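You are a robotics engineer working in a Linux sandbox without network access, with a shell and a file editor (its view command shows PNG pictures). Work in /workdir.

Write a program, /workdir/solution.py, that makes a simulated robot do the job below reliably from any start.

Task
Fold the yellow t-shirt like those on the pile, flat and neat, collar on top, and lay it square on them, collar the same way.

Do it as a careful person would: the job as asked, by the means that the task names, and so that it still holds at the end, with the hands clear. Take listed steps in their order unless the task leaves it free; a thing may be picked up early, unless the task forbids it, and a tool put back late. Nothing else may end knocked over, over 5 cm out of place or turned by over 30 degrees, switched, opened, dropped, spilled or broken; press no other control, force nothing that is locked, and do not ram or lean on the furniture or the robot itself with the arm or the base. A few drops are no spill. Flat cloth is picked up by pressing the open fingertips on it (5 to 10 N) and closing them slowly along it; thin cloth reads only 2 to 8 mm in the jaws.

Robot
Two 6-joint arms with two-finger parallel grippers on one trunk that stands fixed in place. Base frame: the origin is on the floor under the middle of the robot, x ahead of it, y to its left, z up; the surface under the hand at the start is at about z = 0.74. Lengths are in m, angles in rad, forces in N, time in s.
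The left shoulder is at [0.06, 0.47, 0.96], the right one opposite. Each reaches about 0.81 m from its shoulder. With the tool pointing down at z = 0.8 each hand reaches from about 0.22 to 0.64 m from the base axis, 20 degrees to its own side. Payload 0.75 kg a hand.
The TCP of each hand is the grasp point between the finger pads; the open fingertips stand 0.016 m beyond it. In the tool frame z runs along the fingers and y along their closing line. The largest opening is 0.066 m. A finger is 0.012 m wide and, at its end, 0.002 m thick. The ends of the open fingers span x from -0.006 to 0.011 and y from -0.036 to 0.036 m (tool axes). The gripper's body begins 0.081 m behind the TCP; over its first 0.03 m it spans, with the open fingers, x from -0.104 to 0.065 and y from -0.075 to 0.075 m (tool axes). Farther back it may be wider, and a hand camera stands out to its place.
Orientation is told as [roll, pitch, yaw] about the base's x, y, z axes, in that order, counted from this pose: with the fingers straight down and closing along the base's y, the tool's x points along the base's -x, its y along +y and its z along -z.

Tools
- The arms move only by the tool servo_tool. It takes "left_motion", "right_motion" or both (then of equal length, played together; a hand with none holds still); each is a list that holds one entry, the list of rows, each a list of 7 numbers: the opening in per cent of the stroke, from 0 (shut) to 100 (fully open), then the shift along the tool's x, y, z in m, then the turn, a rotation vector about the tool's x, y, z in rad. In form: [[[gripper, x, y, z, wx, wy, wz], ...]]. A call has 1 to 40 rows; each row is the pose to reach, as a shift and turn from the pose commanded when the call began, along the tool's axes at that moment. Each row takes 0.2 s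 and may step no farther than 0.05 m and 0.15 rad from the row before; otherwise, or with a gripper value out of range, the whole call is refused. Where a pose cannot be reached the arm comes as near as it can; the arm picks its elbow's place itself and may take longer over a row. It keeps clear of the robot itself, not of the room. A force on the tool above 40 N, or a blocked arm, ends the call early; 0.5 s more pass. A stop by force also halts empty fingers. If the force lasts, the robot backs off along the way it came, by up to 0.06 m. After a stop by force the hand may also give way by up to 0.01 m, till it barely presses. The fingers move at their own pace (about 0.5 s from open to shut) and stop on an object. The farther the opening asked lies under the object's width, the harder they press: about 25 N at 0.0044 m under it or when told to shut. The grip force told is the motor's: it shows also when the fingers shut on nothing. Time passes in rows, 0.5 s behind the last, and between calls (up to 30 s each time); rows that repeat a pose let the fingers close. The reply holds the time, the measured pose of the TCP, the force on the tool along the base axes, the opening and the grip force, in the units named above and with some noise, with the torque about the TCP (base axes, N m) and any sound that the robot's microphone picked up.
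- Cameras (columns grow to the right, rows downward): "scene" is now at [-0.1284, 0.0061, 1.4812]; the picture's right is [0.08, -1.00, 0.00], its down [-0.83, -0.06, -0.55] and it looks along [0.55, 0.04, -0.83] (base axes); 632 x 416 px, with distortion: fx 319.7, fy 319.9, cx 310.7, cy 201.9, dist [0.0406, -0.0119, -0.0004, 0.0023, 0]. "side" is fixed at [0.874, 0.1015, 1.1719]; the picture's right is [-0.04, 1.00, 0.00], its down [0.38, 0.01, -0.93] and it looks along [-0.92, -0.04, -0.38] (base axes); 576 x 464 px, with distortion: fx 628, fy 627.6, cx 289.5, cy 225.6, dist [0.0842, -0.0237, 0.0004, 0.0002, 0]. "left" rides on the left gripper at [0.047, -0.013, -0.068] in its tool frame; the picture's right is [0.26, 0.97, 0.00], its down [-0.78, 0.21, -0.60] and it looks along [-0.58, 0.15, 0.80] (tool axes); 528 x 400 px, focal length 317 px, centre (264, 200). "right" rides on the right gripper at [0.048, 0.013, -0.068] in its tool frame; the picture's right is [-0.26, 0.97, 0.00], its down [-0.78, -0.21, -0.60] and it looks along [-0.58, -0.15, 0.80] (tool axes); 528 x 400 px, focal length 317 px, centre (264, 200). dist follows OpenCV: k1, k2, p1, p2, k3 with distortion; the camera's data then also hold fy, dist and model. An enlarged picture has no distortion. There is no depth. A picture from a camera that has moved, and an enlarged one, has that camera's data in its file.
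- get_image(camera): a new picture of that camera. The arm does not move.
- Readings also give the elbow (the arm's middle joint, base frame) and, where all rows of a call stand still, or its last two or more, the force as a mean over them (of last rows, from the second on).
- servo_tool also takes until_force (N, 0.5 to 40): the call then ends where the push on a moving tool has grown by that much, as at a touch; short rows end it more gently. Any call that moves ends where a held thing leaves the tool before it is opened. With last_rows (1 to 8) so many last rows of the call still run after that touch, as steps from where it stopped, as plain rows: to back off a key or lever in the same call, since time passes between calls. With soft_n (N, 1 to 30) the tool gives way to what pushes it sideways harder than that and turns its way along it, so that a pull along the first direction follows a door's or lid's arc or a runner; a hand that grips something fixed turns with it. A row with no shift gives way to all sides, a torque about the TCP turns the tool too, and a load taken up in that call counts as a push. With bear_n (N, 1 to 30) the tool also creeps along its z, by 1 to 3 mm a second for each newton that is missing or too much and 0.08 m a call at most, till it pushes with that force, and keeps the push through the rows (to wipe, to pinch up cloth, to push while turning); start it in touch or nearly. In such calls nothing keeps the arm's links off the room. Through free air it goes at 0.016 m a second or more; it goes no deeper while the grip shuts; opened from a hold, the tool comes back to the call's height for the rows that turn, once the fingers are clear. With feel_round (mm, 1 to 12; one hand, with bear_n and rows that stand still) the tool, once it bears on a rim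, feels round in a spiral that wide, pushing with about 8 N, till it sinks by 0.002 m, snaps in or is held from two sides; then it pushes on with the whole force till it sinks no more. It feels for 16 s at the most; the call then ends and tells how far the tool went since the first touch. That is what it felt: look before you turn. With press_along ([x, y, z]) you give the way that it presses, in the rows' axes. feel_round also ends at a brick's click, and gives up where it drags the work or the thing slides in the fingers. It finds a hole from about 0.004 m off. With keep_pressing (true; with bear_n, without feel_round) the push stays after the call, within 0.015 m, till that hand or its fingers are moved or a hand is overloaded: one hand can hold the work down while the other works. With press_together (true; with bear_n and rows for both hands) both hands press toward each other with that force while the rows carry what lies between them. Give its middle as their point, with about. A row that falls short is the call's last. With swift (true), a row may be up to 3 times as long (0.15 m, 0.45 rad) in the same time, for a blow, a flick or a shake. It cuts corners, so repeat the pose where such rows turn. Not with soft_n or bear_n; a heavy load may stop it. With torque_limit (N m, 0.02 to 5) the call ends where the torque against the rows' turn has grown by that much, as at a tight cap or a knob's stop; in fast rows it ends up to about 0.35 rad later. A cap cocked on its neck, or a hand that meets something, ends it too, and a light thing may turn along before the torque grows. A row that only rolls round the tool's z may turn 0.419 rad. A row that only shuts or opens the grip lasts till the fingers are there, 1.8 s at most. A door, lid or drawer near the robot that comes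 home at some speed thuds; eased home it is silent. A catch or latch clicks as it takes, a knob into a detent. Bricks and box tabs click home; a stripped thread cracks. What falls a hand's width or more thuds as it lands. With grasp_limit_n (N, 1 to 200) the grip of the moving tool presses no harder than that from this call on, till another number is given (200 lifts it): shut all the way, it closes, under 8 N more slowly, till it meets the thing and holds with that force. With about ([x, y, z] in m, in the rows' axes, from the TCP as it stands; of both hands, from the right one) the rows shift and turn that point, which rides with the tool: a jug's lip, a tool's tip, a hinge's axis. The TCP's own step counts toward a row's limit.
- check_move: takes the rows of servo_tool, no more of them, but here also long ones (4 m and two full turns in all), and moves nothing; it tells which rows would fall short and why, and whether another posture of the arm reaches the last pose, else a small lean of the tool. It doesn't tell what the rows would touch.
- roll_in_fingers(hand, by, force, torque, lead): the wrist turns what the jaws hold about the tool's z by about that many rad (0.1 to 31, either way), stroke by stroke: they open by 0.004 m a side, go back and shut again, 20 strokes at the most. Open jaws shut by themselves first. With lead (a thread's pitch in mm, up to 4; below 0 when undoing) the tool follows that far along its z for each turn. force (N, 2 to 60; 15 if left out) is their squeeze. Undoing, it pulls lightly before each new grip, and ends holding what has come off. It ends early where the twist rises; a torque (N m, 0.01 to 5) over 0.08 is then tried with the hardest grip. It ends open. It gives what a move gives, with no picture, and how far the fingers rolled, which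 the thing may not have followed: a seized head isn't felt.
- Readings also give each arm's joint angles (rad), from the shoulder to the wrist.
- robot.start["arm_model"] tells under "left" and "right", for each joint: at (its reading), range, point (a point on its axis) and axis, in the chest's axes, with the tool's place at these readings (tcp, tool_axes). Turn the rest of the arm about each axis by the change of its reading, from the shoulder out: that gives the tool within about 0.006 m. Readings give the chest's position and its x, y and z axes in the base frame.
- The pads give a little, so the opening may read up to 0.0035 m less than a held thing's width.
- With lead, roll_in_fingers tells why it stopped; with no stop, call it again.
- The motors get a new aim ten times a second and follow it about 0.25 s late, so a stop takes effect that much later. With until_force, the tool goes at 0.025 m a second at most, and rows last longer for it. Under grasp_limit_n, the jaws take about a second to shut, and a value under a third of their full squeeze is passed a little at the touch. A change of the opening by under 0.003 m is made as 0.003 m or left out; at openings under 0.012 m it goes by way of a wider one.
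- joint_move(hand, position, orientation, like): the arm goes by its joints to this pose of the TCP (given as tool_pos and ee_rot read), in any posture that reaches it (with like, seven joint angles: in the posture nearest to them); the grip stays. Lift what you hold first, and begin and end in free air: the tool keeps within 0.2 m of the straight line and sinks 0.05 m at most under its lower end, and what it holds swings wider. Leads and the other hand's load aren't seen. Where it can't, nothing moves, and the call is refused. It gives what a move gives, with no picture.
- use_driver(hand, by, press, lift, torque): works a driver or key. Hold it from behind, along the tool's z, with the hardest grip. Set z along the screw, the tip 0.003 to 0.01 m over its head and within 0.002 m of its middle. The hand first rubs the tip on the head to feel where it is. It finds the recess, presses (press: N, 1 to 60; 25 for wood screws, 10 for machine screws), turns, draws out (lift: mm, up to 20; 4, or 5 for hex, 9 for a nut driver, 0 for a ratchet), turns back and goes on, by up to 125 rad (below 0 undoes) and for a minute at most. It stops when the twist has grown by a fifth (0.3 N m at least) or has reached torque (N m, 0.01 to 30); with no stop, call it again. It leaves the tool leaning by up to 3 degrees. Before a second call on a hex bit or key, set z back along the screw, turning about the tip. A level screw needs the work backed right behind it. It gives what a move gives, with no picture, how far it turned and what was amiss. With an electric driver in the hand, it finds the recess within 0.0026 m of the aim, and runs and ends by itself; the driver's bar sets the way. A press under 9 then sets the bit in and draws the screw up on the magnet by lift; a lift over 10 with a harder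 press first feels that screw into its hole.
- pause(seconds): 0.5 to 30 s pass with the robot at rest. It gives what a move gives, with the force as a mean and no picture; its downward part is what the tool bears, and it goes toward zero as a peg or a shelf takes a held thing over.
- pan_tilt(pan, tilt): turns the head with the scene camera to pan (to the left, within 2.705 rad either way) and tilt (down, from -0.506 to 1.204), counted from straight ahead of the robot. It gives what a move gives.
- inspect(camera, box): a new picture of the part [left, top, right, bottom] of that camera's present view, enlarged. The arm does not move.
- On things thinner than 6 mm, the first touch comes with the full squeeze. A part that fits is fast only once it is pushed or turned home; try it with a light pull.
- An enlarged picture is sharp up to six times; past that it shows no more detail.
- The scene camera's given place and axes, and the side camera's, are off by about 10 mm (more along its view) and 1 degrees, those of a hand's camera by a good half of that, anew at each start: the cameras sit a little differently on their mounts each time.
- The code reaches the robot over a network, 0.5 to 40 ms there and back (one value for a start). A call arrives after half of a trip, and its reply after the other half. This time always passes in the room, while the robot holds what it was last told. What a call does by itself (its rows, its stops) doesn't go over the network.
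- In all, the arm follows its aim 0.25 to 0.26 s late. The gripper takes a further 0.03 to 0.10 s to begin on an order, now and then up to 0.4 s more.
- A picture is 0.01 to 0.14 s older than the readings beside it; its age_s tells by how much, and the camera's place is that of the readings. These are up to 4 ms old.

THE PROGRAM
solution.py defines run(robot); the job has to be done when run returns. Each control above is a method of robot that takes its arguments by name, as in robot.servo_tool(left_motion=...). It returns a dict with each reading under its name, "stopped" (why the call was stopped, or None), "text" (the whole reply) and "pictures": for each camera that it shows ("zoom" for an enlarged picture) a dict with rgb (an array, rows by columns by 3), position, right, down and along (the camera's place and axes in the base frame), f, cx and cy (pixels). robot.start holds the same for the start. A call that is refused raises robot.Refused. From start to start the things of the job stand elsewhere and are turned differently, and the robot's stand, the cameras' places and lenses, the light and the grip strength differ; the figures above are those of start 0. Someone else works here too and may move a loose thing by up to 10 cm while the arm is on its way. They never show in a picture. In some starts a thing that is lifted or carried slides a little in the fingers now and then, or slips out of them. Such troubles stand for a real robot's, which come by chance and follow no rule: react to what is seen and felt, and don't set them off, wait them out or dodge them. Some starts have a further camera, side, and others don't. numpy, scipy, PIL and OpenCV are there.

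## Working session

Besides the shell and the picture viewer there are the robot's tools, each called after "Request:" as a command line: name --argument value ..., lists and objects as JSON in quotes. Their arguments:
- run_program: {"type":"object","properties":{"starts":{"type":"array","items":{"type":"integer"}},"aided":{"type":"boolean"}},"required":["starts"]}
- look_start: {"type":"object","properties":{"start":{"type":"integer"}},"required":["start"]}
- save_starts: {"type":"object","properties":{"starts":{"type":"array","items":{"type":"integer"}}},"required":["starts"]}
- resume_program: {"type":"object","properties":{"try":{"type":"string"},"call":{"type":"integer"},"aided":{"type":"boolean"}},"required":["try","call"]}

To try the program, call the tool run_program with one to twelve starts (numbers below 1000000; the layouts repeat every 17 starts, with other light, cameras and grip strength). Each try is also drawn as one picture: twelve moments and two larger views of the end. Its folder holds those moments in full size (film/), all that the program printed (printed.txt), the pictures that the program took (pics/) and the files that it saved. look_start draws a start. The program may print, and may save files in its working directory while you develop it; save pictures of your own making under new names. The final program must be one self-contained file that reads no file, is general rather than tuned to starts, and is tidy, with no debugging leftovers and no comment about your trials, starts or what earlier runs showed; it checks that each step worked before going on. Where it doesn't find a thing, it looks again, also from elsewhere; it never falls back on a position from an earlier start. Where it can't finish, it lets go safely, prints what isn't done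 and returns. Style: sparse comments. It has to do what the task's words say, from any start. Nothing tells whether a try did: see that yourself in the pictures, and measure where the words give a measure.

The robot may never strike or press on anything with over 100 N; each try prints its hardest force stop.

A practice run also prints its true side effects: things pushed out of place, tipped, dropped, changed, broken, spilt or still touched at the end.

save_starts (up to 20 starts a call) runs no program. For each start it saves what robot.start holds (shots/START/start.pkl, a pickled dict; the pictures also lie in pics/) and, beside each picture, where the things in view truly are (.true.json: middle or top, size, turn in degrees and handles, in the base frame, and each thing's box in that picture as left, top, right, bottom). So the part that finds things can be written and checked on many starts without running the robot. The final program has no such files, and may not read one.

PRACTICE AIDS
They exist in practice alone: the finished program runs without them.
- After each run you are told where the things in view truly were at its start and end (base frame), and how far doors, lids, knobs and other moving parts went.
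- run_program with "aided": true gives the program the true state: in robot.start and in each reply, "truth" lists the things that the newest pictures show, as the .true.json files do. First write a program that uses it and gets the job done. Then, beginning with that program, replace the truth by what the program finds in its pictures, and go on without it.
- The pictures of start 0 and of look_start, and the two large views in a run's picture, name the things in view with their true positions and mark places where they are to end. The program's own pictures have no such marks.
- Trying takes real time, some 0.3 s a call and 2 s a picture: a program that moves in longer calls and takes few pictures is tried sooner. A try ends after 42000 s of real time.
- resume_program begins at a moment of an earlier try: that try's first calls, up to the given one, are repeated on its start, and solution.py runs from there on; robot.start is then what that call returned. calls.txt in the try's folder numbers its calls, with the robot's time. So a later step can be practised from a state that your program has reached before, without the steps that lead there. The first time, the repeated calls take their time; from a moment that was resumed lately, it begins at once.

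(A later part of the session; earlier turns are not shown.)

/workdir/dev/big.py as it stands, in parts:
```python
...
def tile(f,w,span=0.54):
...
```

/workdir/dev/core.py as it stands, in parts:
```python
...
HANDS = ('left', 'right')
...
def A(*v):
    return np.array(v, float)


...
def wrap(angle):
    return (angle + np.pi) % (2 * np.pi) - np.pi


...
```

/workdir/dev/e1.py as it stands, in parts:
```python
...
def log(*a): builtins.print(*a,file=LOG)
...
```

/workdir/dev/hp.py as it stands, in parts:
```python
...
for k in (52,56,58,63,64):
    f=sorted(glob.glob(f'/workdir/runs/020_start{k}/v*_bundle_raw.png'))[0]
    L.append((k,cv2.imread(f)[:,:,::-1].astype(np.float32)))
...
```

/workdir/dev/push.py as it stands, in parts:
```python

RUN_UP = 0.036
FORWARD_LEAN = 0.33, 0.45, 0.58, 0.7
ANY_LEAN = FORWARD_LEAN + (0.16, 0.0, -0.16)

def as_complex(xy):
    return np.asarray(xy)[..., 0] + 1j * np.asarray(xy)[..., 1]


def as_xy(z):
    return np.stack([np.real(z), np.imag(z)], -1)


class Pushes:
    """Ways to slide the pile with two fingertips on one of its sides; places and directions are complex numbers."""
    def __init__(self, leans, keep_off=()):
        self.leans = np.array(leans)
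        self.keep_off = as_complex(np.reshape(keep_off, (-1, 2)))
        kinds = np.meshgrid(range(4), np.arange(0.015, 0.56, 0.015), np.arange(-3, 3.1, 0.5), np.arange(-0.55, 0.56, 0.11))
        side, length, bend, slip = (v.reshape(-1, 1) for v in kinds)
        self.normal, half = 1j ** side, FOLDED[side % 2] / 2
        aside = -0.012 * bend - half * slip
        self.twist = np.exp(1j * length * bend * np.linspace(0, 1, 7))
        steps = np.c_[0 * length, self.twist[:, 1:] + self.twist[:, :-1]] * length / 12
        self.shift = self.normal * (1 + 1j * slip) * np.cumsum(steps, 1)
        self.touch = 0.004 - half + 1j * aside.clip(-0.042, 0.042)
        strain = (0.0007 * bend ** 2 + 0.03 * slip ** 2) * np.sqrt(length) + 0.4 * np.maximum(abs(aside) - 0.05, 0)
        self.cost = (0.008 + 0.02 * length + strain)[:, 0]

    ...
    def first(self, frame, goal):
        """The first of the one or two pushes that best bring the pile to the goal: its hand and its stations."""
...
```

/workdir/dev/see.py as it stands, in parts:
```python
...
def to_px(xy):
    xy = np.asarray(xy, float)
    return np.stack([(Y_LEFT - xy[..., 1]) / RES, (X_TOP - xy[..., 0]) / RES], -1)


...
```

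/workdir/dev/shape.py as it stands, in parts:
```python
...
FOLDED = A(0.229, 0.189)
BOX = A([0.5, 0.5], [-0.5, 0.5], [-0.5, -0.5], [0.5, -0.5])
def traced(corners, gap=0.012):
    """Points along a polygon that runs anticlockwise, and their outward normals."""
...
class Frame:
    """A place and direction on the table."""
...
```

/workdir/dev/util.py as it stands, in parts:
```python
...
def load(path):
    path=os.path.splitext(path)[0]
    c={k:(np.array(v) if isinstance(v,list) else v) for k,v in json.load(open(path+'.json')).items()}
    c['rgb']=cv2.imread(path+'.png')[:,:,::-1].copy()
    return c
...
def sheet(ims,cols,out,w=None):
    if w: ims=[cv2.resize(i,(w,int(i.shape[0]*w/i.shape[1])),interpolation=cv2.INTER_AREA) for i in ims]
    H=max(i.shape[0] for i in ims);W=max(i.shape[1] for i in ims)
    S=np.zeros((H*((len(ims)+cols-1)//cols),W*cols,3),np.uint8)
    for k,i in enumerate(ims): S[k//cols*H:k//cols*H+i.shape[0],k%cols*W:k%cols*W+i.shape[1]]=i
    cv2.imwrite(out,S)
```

View /workdir/dev/s.png

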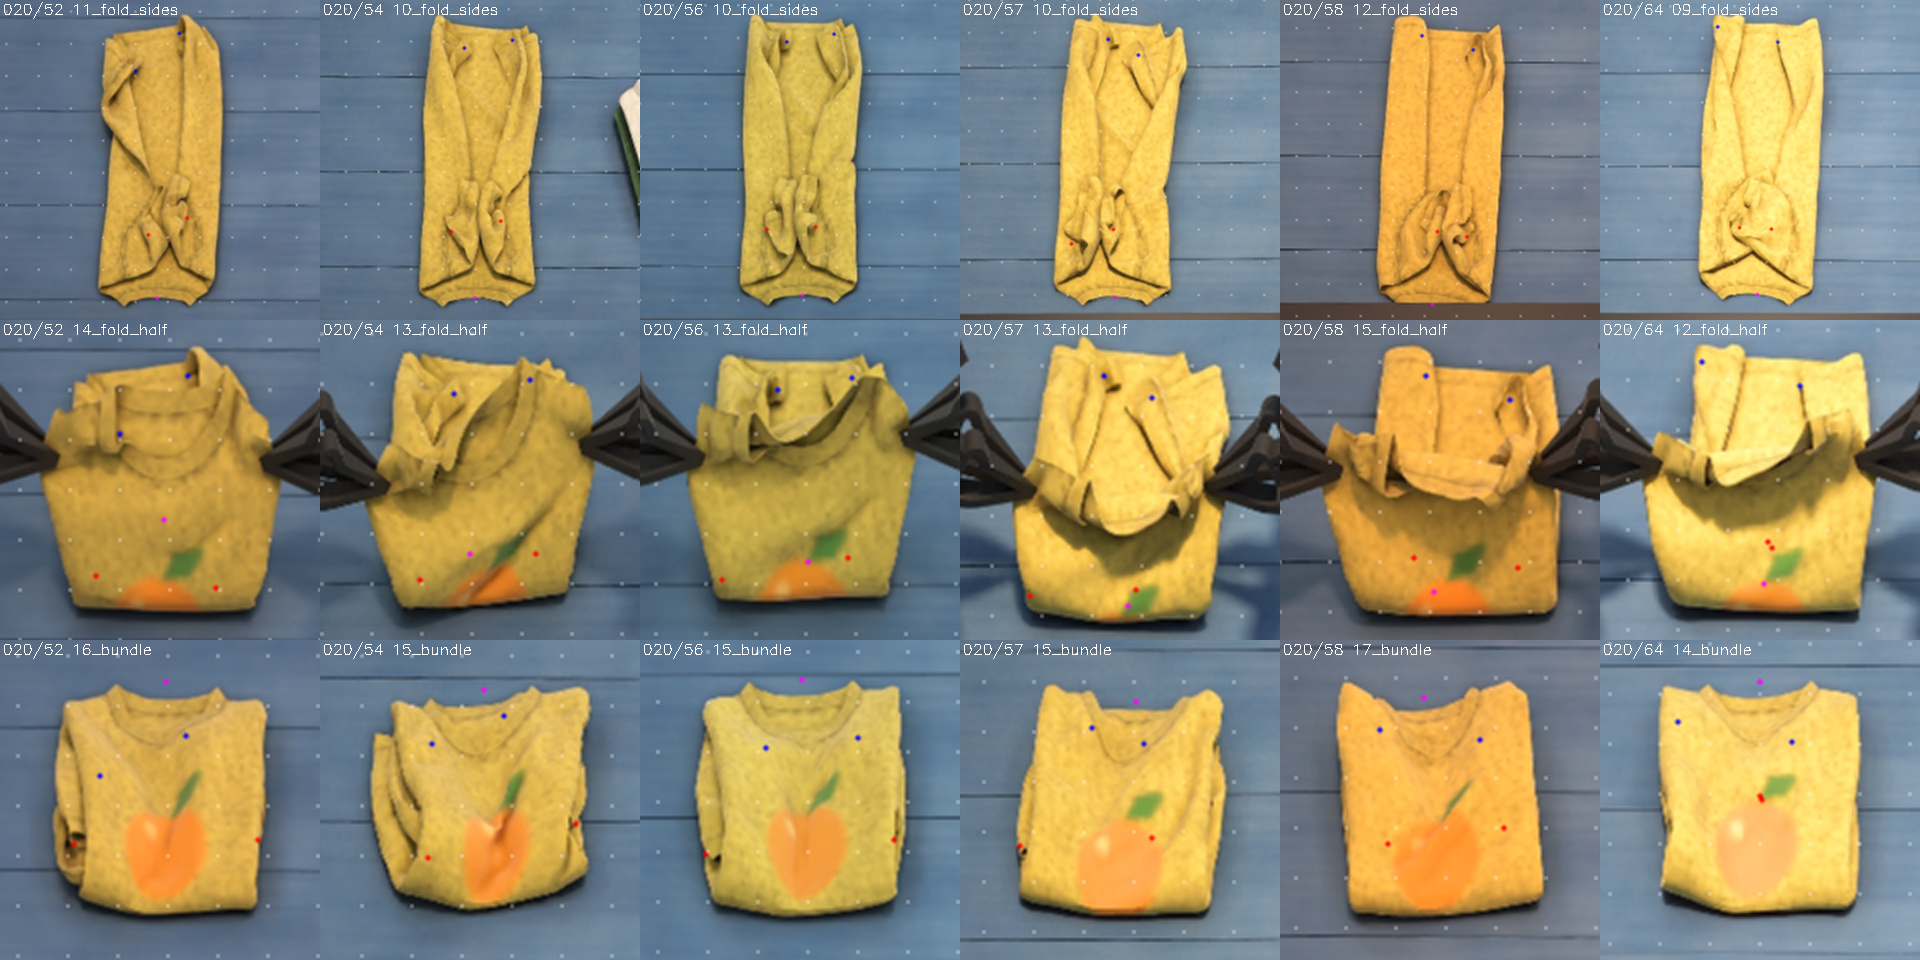

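```bash
cd /workdir/runs; for k in 51 52 54 56 57 58 61 62 63 64; do echo "== $k"; grep 'flap from\|^tuck\|   bundle' 020_start$k/log.txt | head -5 | cut -c1-120; grep -A1 'flap from' 020_start$k/log.txt | grep 'set down'; done; cd ../dev; python3 - <<'E'
from big import *
ims=[]
for k in (56,57,63,64):
    d=f'/workdir/runs/020_start{k}'
    fs=sorted(glob.glob(d+'/v*fold_flap_raw.png')+glob.glob(d+'/v*fold_sides_raw.png'))[:5]
    for f in fs:
        im=cv2.imread(f); T=json.load(open(f[:-8]+'.json'))['truth']; c=to_px(A(*T['neck'][:2])+A(0.13,0))
        o=cv2.resize(cv2.getRectSubPix(im,(250,170),tuple(map(float,c))),(380,258),interpolation=cv2.INTER_CUBIC); cv2.putText(o,f'{k} '+os.path.basename(f)[:-8],(2,14),0,.5,(255,255,255),1); ims.append(o)
sheet(ims,5,'s.png')
E
```

```text
== 51
   flap from -0.129 0.217 at [-0.114  0.001] edge 0.109
   flap from -0.127 0.178 at [-0.112  0.037] edge 0.112
   bundle [0.604 0.023] -8 [0.225 0.201] fill 0.887 out [np.float64(0.001), np.float64(0.005)] print 1478 [-0.066  0.007
   bundle [0.604 0.023] -8 [0.225 0.201] fill 0.887 out [np.float64(0.001), np.float64(0.005)] print 1478 [-0.066  0.007
   bundle [0.604 0.023] -8 [0.225 0.201] fill 0.887 out [np.float64(0.001), np.float64(0.005)] print 1478 [-0.066  0.007
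   set down left off [3. 1.] z 0.7709
   set down right off [2. 0.] z 0.7722
== 52
   flap from -0.122 0.173 at [-0.11  -0.044] edge 0.105
   flap from -0.128 0.17 at [-0.114  0.043] edge 0.101
tuck left [-0.349 -0.146]
   bundle [0.603 0.007] 0 [0.226 0.21 ] fill 0.902 out [np.float64(0.002), np.float64(0.0)] print 1295 [-0.052 -0.005]
   bundle [0.603 0.007] 0 [0.226 0.21 ] fill 0.902 out [np.float64(0.002), np.float64(0.0)] print 1295 [-0.052 -0.005]
   set down left off [-0.  2.] z 0.7703
   set down right off [ 0. -0.] z 0.774
== 54
   flap from -0.128 0.18 at [-0.114 -0.037] edge 0.105
   flap from -0.126 0.17 at [-0.111  0.044] edge 0.098
   bundle [ 0.605 -0.021] 3 [0.213 0.219] fill 0.864 out [np.float64(0.003), np.float64(0.006)] print 1132 [-0.057 -0.01
   bundle [ 0.605 -0.021] 3 [0.213 0.219] fill 0.864 out [np.float64(0.003), np.float64(0.006)] print 1132 [-0.057 -0.01
   bundle [ 0.605 -0.021] 3 [0.213 0.219] fill 0.864 out [np.float64(0.003), np.float64(0.006)] print 1132 [-0.057 -0.01
   set down left off [3. 1.] z 0.771
   set down right off [ 1. -1.] z 0.7724
== 56
   flap from -0.125 0.169 at [-0.109 -0.045] edge 0.106
   flap from -0.124 0.183 at [-0.107  0.033] edge 0.101
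   bundle [0.601 0.006] 1 [0.229 0.208] fill 0.901 out [np.float64(0.005), np.float64(0.003)] print 1301 [-0.05  -0.005]
   bundle [0.601 0.006] 1 [0.229 0.208] fill 0.901 out [np.float64(0.005), np.float64(0.003)] print 1301 [-0.05  -0.005]
   bundle [0.601 0.006] 1 [0.229 0.208] fill 0.901 out [np.float64(0.005), np.float64(0.003)] print 1301 [-0.05  -0.005]
   set down left off [2. 1.] z 0.7701
   set down right off [ 2. -1.] z 0.7703
== 57
   flap from -0.126 0.157 at [-0.111 -0.057] edge 0.107
   flap from -0.124 0.182 at [-0.109  0.034] edge 0.108
   bundle [0.581 0.012] -5 [0.227 0.204] fill 0.876 out [np.float64(0.005), np.float64(0.004)] print 1260 [-0.073 -0.006
   bundle [0.581 0.012] -5 [0.227 0.204] fill 0.876 out [np.float64(0.005), np.float64(0.004)] print 1260 [-0.073 -0.006
   bundle [0.581 0.012] -5 [0.227 0.204] fill 0.876 out [np.float64(0.005), np.float64(0.004)] print 1260 [-0.073 -0.006
   set down left off [1. 2.] z 0.7714
   set down right off [ 3. -1.] z 0.7714
== 58
   flap from -0.131 0.19 at [-0.116 -0.026] edge 0.105
   flap from -0.127 0.175 at [-0.113  0.042] edge 0.109
tuck left [-0.042 -0.11 ]
tuck left [-0.068 -0.119]
tuck left [-0.    -0.125]
   set down left off [3. 0.] z 0.7717
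   set down right off [ 2. -0.] z 0.7708
== 61
   flap from -0.121 0.194 at [-0.106 -0.022] edge 0.101
   flap from -0.124 0.188 at [-0.108  0.026] edge 0.109
   bundle [ 0.602 -0.004] 0 [0.228 0.208] fill 0.876 out [np.float64(0.002), np.float64(0.006)] print 1446 [-0.056 -0.00
   bundle [ 0.602 -0.004] 0 [0.228 0.208] fill 0.876 out [np.float64(0.002), np.float64(0.006)] print 1446 [-0.056 -0.00
   bundle [ 0.602 -0.004] 0 [0.228 0.208] fill 0.876 out [np.float64(0.002), np.float64(0.006)] print 1446 [-0.056 -0.00
   set down left off [2. 1.] z 0.7715
   set down right off [ 2. -1.] z 0.772
== 62
   flap from -0.128 0.172 at [-0.113 -0.042] edge 0.112
   flap from -0.135 0.17 at [-0.118  0.044] edge 0.103
tuck left [-0.378 -0.106]
tuck left [-0.382 -0.112]
tuck left [-0.324 -0.114]
   set down left off [1. 0.] z 0.7712
   set down right off [2. 0.] z 0.7733
== 63
   flap from -0.128 0.172 at [-0.115 -0.042] edge 0.109
   flap from -0.125 0.18 at [-0.111  0.036] edge 0.107
   bundle [0.593 0.008] -3 [0.217 0.203] fill 0.893 out [np.float64(0.004), np.float64(0.005)] print 436 [-0.085  0.018]
   bundle [0.593 0.008] -3 [0.217 0.203] fill 0.893 out [np.float64(0.004), np.float64(0.005)] print 436 [-0.085  0.018]
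   bundle [0.593 0.008] -3 [0.217 0.203] fill 0.893 out [np.float64(0.004), np.float64(0.005)] print 436 [-0.085  0.018]
   set down left off [0. 2.] z 0.7707
   set down right off [ 1. -1.] z 0.7716
== 64
   flap from -0.123 0.223 at [-0.108  0.006] edge 0.102
   flap from -0.115 0.204 at [-0.1   0.01] edge 0.106
   bundle [0.593 0.001] -2 [0.228 0.201] fill 0.913 out [np.float64(0.002), np.float64(0.002)] print 0 
   bundle [0.593 0.001] -2 [0.228 0.201] fill 0.913 out [np.float64(0.002), np.float64(0.002)] print 0 
   bundle [0.593 0.001] -2 [0.228 0.201] fill 0.913 out [np.float64(0.002), np.float64(0.002)] print 0 
   set down left off [2. 1.] z 0.7689
   set down right off [2. 0.] z 0.7726
```

View /workdir/dev/s.png

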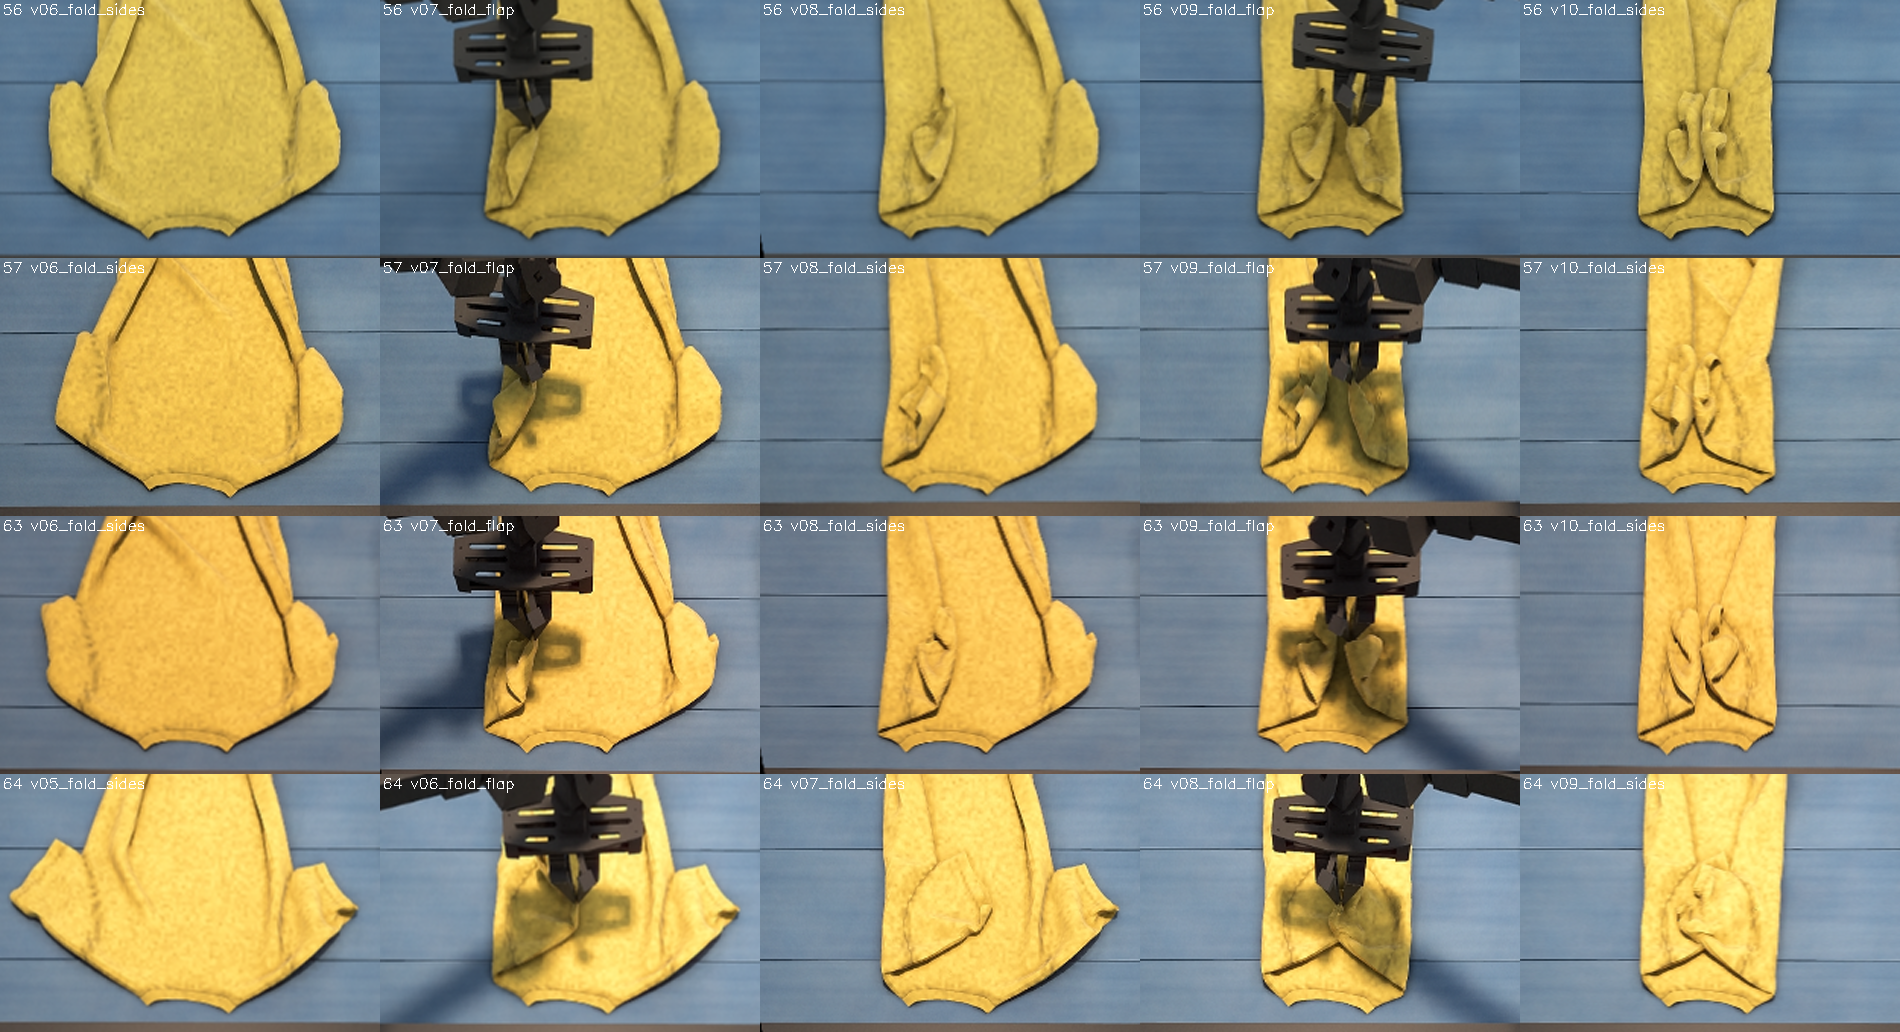

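```bash
cd /workdir/dev; cat > hg.py <<'E'
from big import *
ims=[]
for k in (51,52,56,57,63,64):
    d=f'/workdir/runs/020_start{k}'
    calls=[l.split() for l in open(d+'/calls.txt')]
    L=open(d+'/log.txt').read()
    t=float(re.findall(r'laid t=([\d.]+)',L)[-1])
    n=[int(c[0]) for c in calls if c[3]=='get_image' and float(c[1])<t-1]
    sc=sorted(glob.glob(d+'/pics/*_scene.png'))
    allg=[c for c in calls if c[3]=='get_image']
    i=len(n)-1
    f=[s for s in sc if not s.endswith('000_scene.png')]
    # pictures are numbered in call order
    sc_calls=[c for c in allg]
    pics=sorted(glob.glob(d+'/pics/*.png')); pics=[p for p in pics if not os.path.basename(p).startswith('000') and ('scene' in p or 'side' in p)]
    im=cv2.imread(pics[i]); h=cv2.resize(im[60:300,190:430],(320,320),interpolation=cv2.INTER_CUBIC)
    sp=sorted(glob.glob(d+'/v*spread_raw.png'))
    ims.append(np.vstack([tile(sp[-2],320),h,tile(sp[-1],320)]))
sheet(ims,6,'s.png')
E
python3 hg.py; cd ../runs; for r in 012 013 014; do grep -h 'flap from' ${r}_*/log.txt | awk '{printf "%s ",$4}'; echo; done
```

```text
0.191 0.206 0.185 0.197 0.157 0.179 0.202 0.18 0.187 0.171 0.166 0.19 0.181 0.175 0.185 0.175 0.193 0.189 0.186 0.175 0.189 0.18 0.19 0.187 
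0.171 0.178 0.218 0.162 0.185 0.163 0.175 0.158 0.181 0.18 0.182 0.188 0.171 0.187 0.177 0.16 0.19 0.165 0.174 0.178 0.182 0.182 0.171 0.179 
0.175 0.174 0.175 0.16 0.166 0.172 0.183 0.159 0.187 0.158 0.164 0.189 0.219 0.169 0.157 0.159 0.172 0.186 0.213 0.165 0.204 0.168 0.182 0.164 
```

View /workdir/dev/s.png

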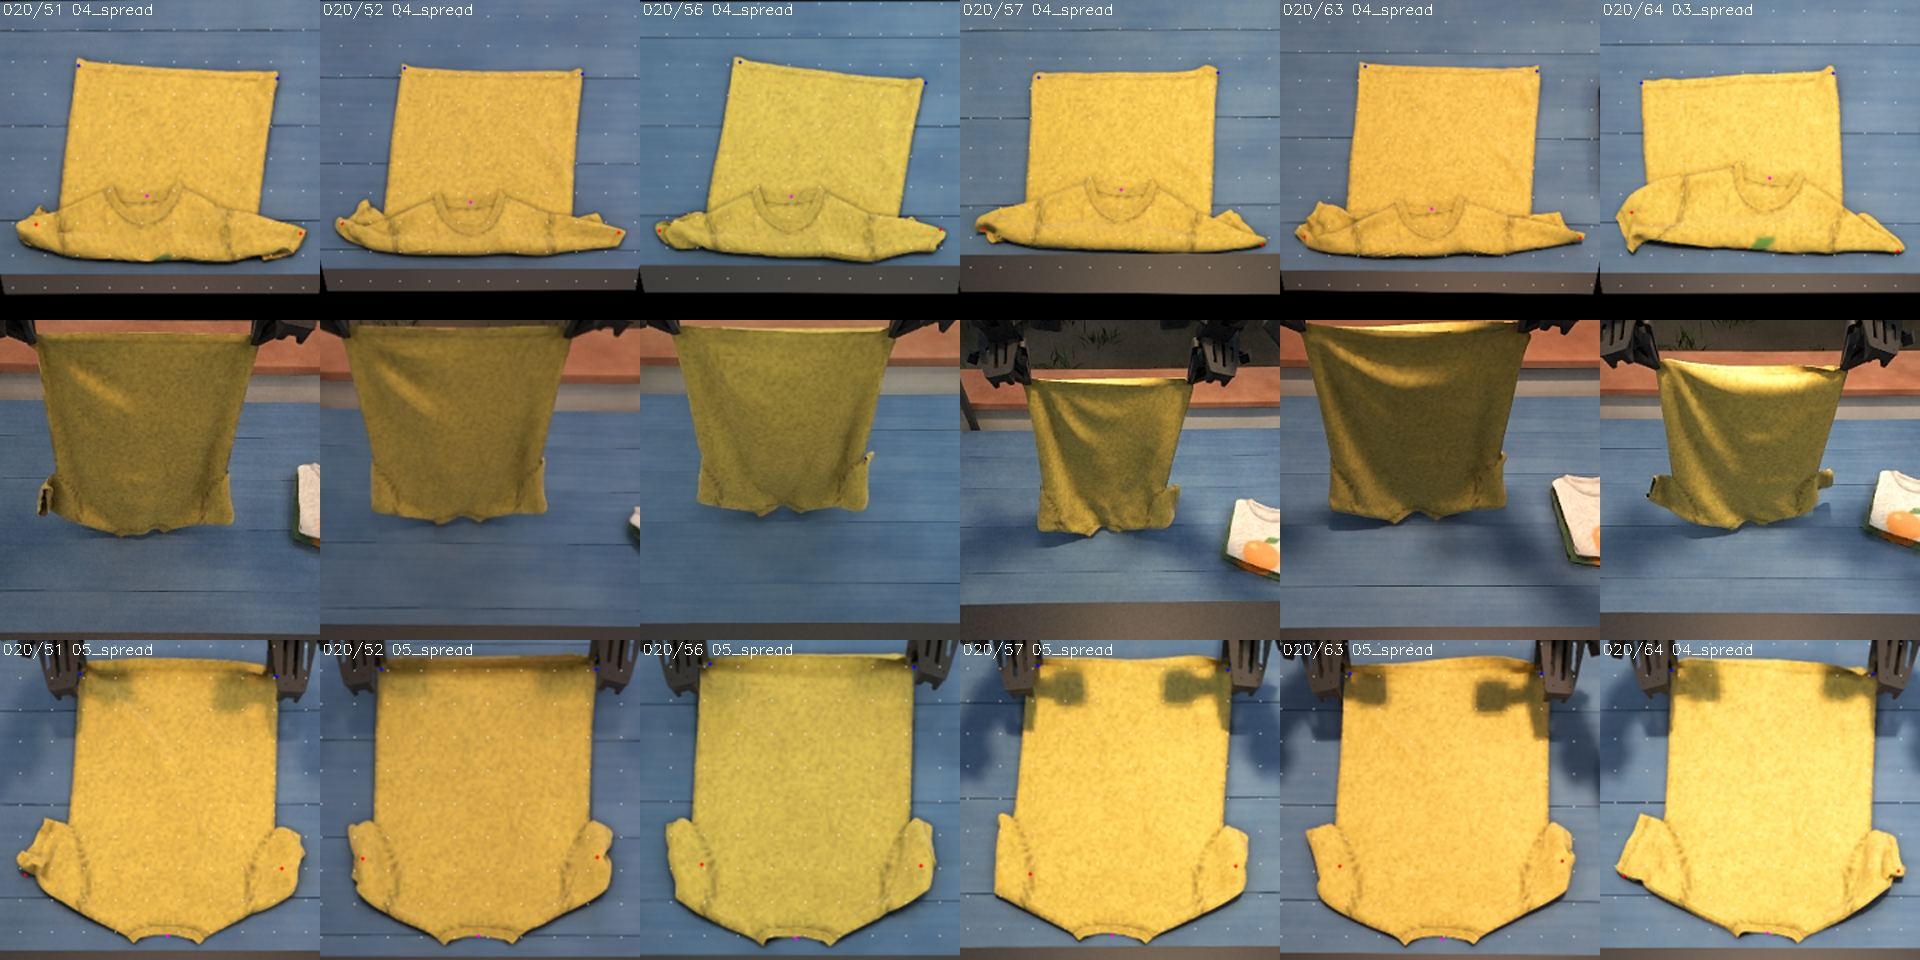

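```bash
cd /workdir/dev; cat > pres.py <<'E'
import re,sys,glob,numpy as np
for d in sorted(glob.glob(f'/workdir/runs/{sys.argv[1]}_start*')):
    L=open(d+'/log.txt').read().split('\n'); last=None; at=None; print(d.split('/')[-1])
    for l in L:
        m=re.match(r'pile at \[\s*(\S+)\s+(\S+)\s*\] (\S+) goal \[\s*(\S+)\s+(\S+)\s*\] (\S+)',l)
        if m:
            x,y,a,gx,gy,ga=map(float,m.groups())
            if last: print('   ',last[0],'len %.2f turn %3.0f'%(abs(last[1]-at[0]),last[2]-at[1]),'resid %4.0f %4.0f %4.0f'%((x-last[1].real)*1000,(y-last[1].imag)*1000,a-last[2]),' left %4.0f %4.0f %4.0f'%((x-gx)*1000,(y-gy)*1000,a-ga),last[3])
            at=(complex(x,y),a); last=None
        m=re.match(r'\s+push (\w+) side (\S+) aside (\S+) slip (\S+) to \(?([^\s)]+)\)? (\S+)',l)
        if m: last=['%5s %4.0f slip %5s'%(m[1],float(m[2]),m[4]),complex(m[5]),float(m[6]),'']
        if l.startswith(('PUSH STOP','JAM')) and last: last[3]+=l[:4]+' '
        if l.startswith(('on pile','pile seen','FLAW','FAILED')): print('   ',l[:150])
E
python3 pres.py 020
```

```text
020_start51
    right  180 slip  0.01 len 0.18 turn   5 resid   -6  -21    9  left  -18 -440    8 
    right   90 slip -0.01 len 0.24 turn  -7 resid   -6   14    8  left   -9 -187    9 
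    right   90 slip -0.02 len 0.18 turn -10 resid   -2    4    7  left    2   -4    6 
    pile seen [0.    0.001]
    on pile [-0.002 -0.009] -1 corners [[-0.006, -0.003], [0.005, -0.001], [0.003, -0.015], [-0.008, -0.017]]
     left  -90 slip  0.24 len 0.26 turn  14 resid  -33   -8   -2  left -105  199   27 
    right  -90 slip  0.46 len 0.22 turn -28 resid  -53    9    4  left  -54   14    3 
    right    0 slip -0.01 len 0.06 turn  -4 resid   10    4   -2  left   14    5   -3 
020_start52
    right   90 slip -0.15 len 0.33 turn -28 resid    4  -66    0  left    9 -203    4 PUSH 
    right   90 slip -0.01 len 0.20 turn  -6 resid   13   -2    0  left   18  -10   -2 
    pile seen [ 0. -0.]
    FLAW the folded shirt is not the size of the others
    on pile [0.    0.001] -3 corners [[0.002, 0.011], [0.012, 0.025], [-0.001, -0.009], [-0.011, -0.022]]
    FLAW the shirt does not lie square on the pile
     left  -90 slip  0.02 len 0.19 turn  11 resid    5   -4    1  left  -33  251  -21 
    right  -90 slip -0.19 len 0.24 turn  20 resid   15   -3    0  left   18    6   -1 
020_start54
    FLAW the folded shirt is not the size of the others
    right  180 slip -0.11 len 0.09 turn  -2 resid  -15    9   -3  left   20 -289    6 
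    right   90 slip -0.01 len 0.28 turn  -9 resid   15   -3   -7  left   12   -9  -10 
    right  180 slip -0.31 len 0.02 turn   3 resid  -18    5   -8  left  -20    2  -15 
    right   90 slip  -0.1 len 0.06 turn   7 resid    5   11   -5  left    0   71  -13 
     left  -90 slip  0.13 len 0.08 turn  10 resid   -6   -2   -6  left   -5   -7   -9 
    right   90 slip -0.21 len 0.02 turn   3 resid   -3   -3   -2  left   -3    5   -8 
     left  -90 slip  0.11 len 0.01 turn   2 resid   -1   -3   -1  left   -4  -13   -7 
    pile seen [ 0. -0.]
    FLAW the folded shirt is not the size of the others
    on pile [0.005 0.007] -3 corners [[0.005, 0.015], [0.016, 0.026], [0.006, -0.0], [-0.006, -0.011]]
    FLAW the shirt does not lie square on the pile
     left  -90 slip  0.34 len 0.22 turn  18 resid  -55   18   -9  left -102   89  -11 PUSH 
    right   90 slip -0.31 len 0.06 turn   5 resid   -8   -8   -5  left  -96  143  -11 
    right  -90 slip  0.43 len 0.18 turn  10 resid  -51  -33  -10  left  -53  -43  -11 
    right   90 slip  -0.2 len 0.11 turn   9 resid   -5   -6   -4  left  -48   58   -6 
    right  -90 slip  0.42 len 0.08 turn   5 resid  -16  -28   -9  left  -18  -37  -10 
    right   90 slip  -0.5 len 0.03 turn   5 resid   -8   -3   -4  left  -13   -8   -9 
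020_start56
    right  180 slip -0.11 len 0.06 turn   0 resid  -12    3   -3  left  -12 -481  -18 
    right   90 slip  0.13 len 0.30 turn  17 resid   13    4    1  left   14 -177    0 
    right   90 slip  0.11 len 0.18 turn   0 resid    4    2    2  left   -5    4    2 
    pile seen [ 0. -0.]
    FLAW the folded shirt is not the size of the others
    on pile [-0.001 -0.   ] -3 corners [[0.002, 0.008], [0.007, 0.019], [-0.004, -0.008], [-0.009, -0.019]]
     left  -90 slip  0.22 len 0.21 turn   0 resid   -5   -3    0  left  -10  299   17 
    right  -90 slip  0.08 len 0.30 turn -17 resid  -37   -1   -9  left  -45   -2   -9 
    right   90 slip -0.21 len 0.08 turn   4 resid   -2   10    0  left   -5   72   -5 
    right  -90 slip  0.33 len 0.08 turn   6 resid  -22  -13   -3  left  -24  -19   -2 
    right   90 slip -0.41 len 0.03 turn   1 resid   -1    9   -2  left   -4   15   -3 
020_start57
    right  180 slip -0.48 len 0.12 turn  18 resid   -6  -24    8  left  -24 -363    9 
    right   90 slip -0.12 len 0.18 turn  -5 resid  -16  -45    8  left  -25 -228   12 PUSH 
    right   90 slip -0.13 len 0.23 turn -13 resid  -18    2    7  left  -20   -1    6 
    pile seen [0.    0.001]
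    on pile [ 0.004 -0.002] -1 corners [[0.002, 0.006], [0.011, 0.011], [0.007, -0.01], [-0.002, -0.015]]
     left  -90 slip  0.23 len 0.25 turn   7 resid  -71  235   -7  left  -90  418   23 PUSH 
     left  -90 slip  0.23 len 0.25 turn   7 resid  -17   -4   -1  left  -36  179   29 
    right  -90 slip  0.28 len 0.19 turn -26 resid  -29   -5   -2  left  -26  -10    1 
    right   90 slip  -0.5 len 0.02 turn   1 resid   -3   10    0  left  -16   11    2 
020_start58
    right   90 slip  0.27 len 0.32 turn  36 resid   27    7    4  left   49 -136   13 
    right   90 slip   0.1 len 0.15 turn  -9 resid   10    6    3  left   11   13    7 
    pile seen [-0.001 -0.001]
    on pile [-0.006 -0.001] 1 corners [[-0.008, 0.007], [-0.007, 0.003], [-0.003, -0.009], [-0.004, -0.005]]
     left  -90 slip  0.11 len 0.18 turn   0 resid    2   -1   -1  left    4  296   33 
    right  -90 slip  0.06 len 0.30 turn -34 resid   -2    8   -1  left   -2    7   -2 
020_start59
    FAILED the shirt would not lie flat
020_start61
    right  180 slip -0.11 len 0.09 turn   3 resid  -20    9   -5  left   57 -358    6 
    right   90 slip   0.0 len 0.09 turn   2 resid    6    6   -4  left   52 -263    4 
    right   90 slip  0.22 len 0.14 turn   4 resid    9    6   -3  left   17 -126    5 
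    right   90 slip   0.1 len 0.12 turn  -4 resid   15   -2   -3  left   13   -9   -2 
    pile seen [0. 0.]
    on pile [-0.002 -0.003] -1 corners [[-0.005, 0.004], [0.006, 0.008], [0.002, -0.01], [-0.009, -0.014]]
     left  -90 slip  0.24 len 0.18 turn  16 resid  -21  -12   -4  left -120  166    1 
    right  -90 slip   0.5 len 0.21 turn   0 resid  -85  -17  -11  left  -80  -14  -10 
    right   90 slip  -0.5 len 0.03 turn   2 resid   -5    4   -4  left  -68   19  -12 
    right  -90 slip  0.32 len 0.02 turn   2 resid   -3  -11    3  left  -67   -7   -7 
    right   90 slip -0.22 len 0.02 turn   1 resid   -1    6   -5  left  -65   14  -11 
    right    0 slip -0.41 len 0.07 turn   5 resid   -2    9   -4  left   -7   -3  -10 
020_start62
    right  180 slip -0.19 len 0.14 turn  15 resid  -10   -9    1  left   -4 -325  -10 
    right   90 slip  0.12 len 0.33 turn  10 resid   14    1    0  left    3    7    0 
    pile seen [-0.001  0.001]
    on pile [0.006 0.   ] -7 corners [[0.014, -0.009], [0.025, 0.02], [-0.001, 0.009], [-0.012, -0.019]]
    FLAW the shirt does not lie square on the pile
     left  -90 slip  0.23 len 0.18 turn  10 resid  -57  175  -10  left -121  394   27 PUSH 
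     left  -90 slip  0.23 len 0.18 turn  10 resid  -55  110  -15  left -119  329   22 PUSH 
     left  -90 slip  0.33 len 0.13 turn  10 resid  -42  118   -9  left -119  328   23 PUSH 
     left  -90 slip  0.42 len 0.16 turn   4 resid  -63  127   -5  left -118  304   22 PUSH 
     left  -90 slip  0.51 len 0.15 turn   4 resid  -68  105   -8  left -118  271   18 PUSH 
     left  -90 slip  0.52 len 0.12 turn   9 resid  -44   36  -12  left -111  199   15 PUSH 
    right  -90 slip  0.49 len 0.27 turn  -7 resid  -55    8   -6  left  -98  -59    2 
    right   90 slip -0.22 len 0.11 turn   0 resid   -7   11    2  left  -41   38    4 
    right  -90 slip  0.32 len 0.02 turn   0 resid   -6   -5    0  left  -48   17    4 
020_start63
    right  180 slip -0.01 len 0.11 turn  -6 resid   -7   -6    3  left   12 -384    1 
    right   90 slip  -0.0 len 0.06 turn  -1 resid   -4   15    3  left   11 -309    3 
    right   90 slip   0.1 len 0.30 turn  -9 resid   21    8    5  left   22    0   -1 
    pile seen [-0.001 -0.001]
    on pile [0.005 0.003] 0 corners [[-0.003, 0.014], [0.012, 0.014], [0.012, -0.007], [-0.003, -0.007]]
     left  -90 slip  0.13 len 0.20 turn  17 resid    6   -3    0  left  -63  185   11 
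    right  -90 slip   0.2 len 0.20 turn -12 resid  -20    1    2  left  -20   -3    1 
020_start64
    FLAW the front does not show in the middle
    right  180 slip  0.01 len 0.18 turn  10 resid    0   18   -6  left    1 -313  -17 
    right   90 slip  0.24 len 0.31 turn  17 resid   21    0    0  left   11   -7    0 
    pile seen [0.    0.001]
    FLAW the front does not show in the middle
    on pile [-0.007  0.003] 2 corners [[-0.021, 0.018], [-0.0, 0.01], [0.008, -0.011], [-0.013, -0.003]]
     left  -90 slip  0.34 len 0.19 turn  15 resid  -11   -4   -4  left -101  201   30 
    right  -90 slip  0.47 len 0.22 turn -22 resid  -85   11  -11  left  -93   11   -3 
    right   90 slip -0.21 len 0.05 turn   1 resid   11    2   -5  left  -54   49   -7 
    right    0 slip -0.21 len 0.08 turn   7 resid    1   -1   -4  left    6    0   -4 
020_start65
```

```bash
cd /workdir/dev; python3 - <<'E'
s=open('push.py').read()
s=s.replace("np.arange(-3, 3.1, 0.5), np.arange(-0.55, 0.56, 0.11))","np.arange(-4, 4.1, 0.5), np.arange(-0.16, 0.17, 0.08))")
s=s.replace("strain = (0.0007 * bend ** 2 + 0.03 * slip ** 2)","strain = (0.0007 * bend ** 2 + 0.1 * slip ** 2)")
s=s.replace("FORWARD_LEAN = 0.33, 0.45, 0.58, 0.7\nANY_LEAN = FORWARD_LEAN + (0.16, 0.0, -0.16)","FORWARD_LEAN = 0.33, 0.45, 0.58, 0.7, 0.16\nANY_LEAN = FORWARD_LEAN + (0.0, -0.16)")
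s=s.replace("RUN_UP = 0.036","RUN_UP = 0.032")
open('push.py','w').write(s)
E
cat > psim.py <<'E'
from util import *
import time
log=lambda *a: None
exec(open('see.py').read()); exec(open('shape.py').read()); exec(open('push.py').read())
H=[(0.507,-0.398,-13),(0.41,-0.449,30),(0.43,-0.359,22),(0.476,-0.321,15),(0.412,-0.398,15),(0.395,-0.503,-15),(0.399,-0.386,-24),(0.394,-0.471,-23),(0.512,-0.364,17),(0.387,-0.295,25),(0.506,-0.365,8),(0.467,-0.392,-29),(0.461,-0.359,2),(0.503,-0.381,-23),(0.407,-0.255,33),(0.45,-0.369,-9),(0.46,-0.297,-11)]
def slide(P,f,goal,bias,tol,sq,rng):
    seq=[]
    for n in range(10):
        if np.linalg.norm(f.origin-goal.origin)<tol and abs(wrap(f.angle-goal.angle))<sq: return f,seq
        try: h,tips,turns,leans=P.first(f,goal)
        except Setback: return f,seq+['!!']
        z0=as_complex(f.origin); z1,fa=P.last; d=z1-z0; L=abs(d); mean=np.exp(1j*turns[1:].mean())
        loc=d/mean; k=min(1,L/0.08)
        d=(loc.real+rng.normal(0,0.005)+1j*(0.6*loc.imag+L*(0.4*bias[h]+rng.normal(0,0.04))))*mean
        ang=f.angle+k*(wrap(np.angle(fa)-f.angle)+bias[h])+rng.normal(0,0.025)
        f=Frame(as_xy(z0+d),ang); seq.append('%s%d:%.0f'%(h[0],round(wrap(turns[1]-(ang-(turns[-1]-turns[1])))/(np.pi/2))%4,L*100))
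    return f,seq+['XX']
def one(i):
    rng=np.random.default_rng(i); x,y,a=H[i%17]; home=Frame((x,y),np.radians(a)); bias={h:rng.normal(0,0.08) for h in HANDS}
    b=Frame((0.6+rng.normal(0,0.008),rng.normal(0.005,0.012)),rng.normal(-0.04,0.07)); size=A(0.225,0.195)
    place=b(A(-(size[0]+FOLDED[0])/2-0.036,0)); dock=Frame(np.maximum(place,(0.322+0.09*abs(np.sin(b.angle)),-1)),b.angle)
    rim=b(traced(BOX*size,0.035)[0])
    f,s1=slide(Pushes(ANY_LEAN,rim[rim[:,0]<b.origin[0]]),home,dock,bias,0.024,0.2,rng)
    g,s2=slide(Pushes(FORWARD_LEAN),f,home,bias,0.026,0.24,rng)
    return i%17,s1,s2
if __name__=='__main__':
    from multiprocessing import Pool
    t=time.time(); R=Pool(4).map(one,range(int(sys.argv[1])))
    for r in sorted(R,key=lambda r:r[0]):
        if len(sys.argv)>2 or len(r[1])>4 or len(r[2])>4: print(r[0],' '.join(r[1]),'|',' '.join(r[2]))
    print(np.bincount([len(r[1]) for r in R]),np.bincount([len(r[2]) for r in R]),time.time()-t)
E
nproc; python3 psim.py 85
```

```text
2
0 r2:16 r1:41 l3:12 r1:12 l2:3 | l3:24 r3:22 r0:3
3 r2:8 r2:3 r1:35 l3:14 r1:14 | l3:22 r3:13
4 r1:47 l3:9 r1:8 l2:3 | l3:22 r3:25 r1:8 r3:7 r1:8 r1:3 r3:10 r1:6 r3:6 r1:6 XX
6 r2:9 r1:39 r1:2 l3:2 l3:8 r1:8 | l3:24 r3:26 r1:6
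7 r2:7 r1:3 r1:2 r1:3 r1:39 | l3:18 r3:30
10 r2:9 r2:3 r1:41 l3:9 r1:9 | l3:24 r3:18 r0:6
12 r2:9 r1:36 l3:12 r3:14 r3:9 r1:17 r1:18 r3:11 r1:11 | l3:10 r3:29 r3:9 r1:11 r0:3
13 r2:18 r1:31 l3:9 r1:9 l3:6 r1:6 | l3:18 r3:30 r1:8
16 r2:9 r1:26 | l3:12 r3:16 r3:2 r1:2 r0:3
[ 0 19 40  7 12  4  2  0  0  1] [ 0  4 50 24  4  2  0  0  0  0  0  1] 15.238338947296143
```

```bash
cd /workdir/dev; python3 - <<'E'
s=open('psim.py').read()
s=s.replace("        f=Frame(as_xy(z0+d),ang);","        if L>0.07: bias[h]-=0.7*wrap(ang-np.angle(fa))\n        f=Frame(as_xy(z0+d),ang);")
open('psim.py','w').write(s)
E
python3 psim.py 170
```

```text
1 r1:48 l3:4 r1:3 | l3:12 r3:36 r1:11 r3:12 r1:8 r3:6
3 r2:8 r2:3 r1:35 l3:8 r1:8 | l3:23 r3:13
7 r2:7 r1:3 r1:2 r1:3 r1:39 | l3:24 r3:25
7 r2:8 r1:44 r1:8 l3:8 l3:1 | l3:24 r3:24
10 r2:9 r2:3 r1:41 l3:8 r1:8 | l3:22 r3:20
[ 0 40 83 26 17  4] [  0   8 102  47  12   0   1] 28.579444885253906
```

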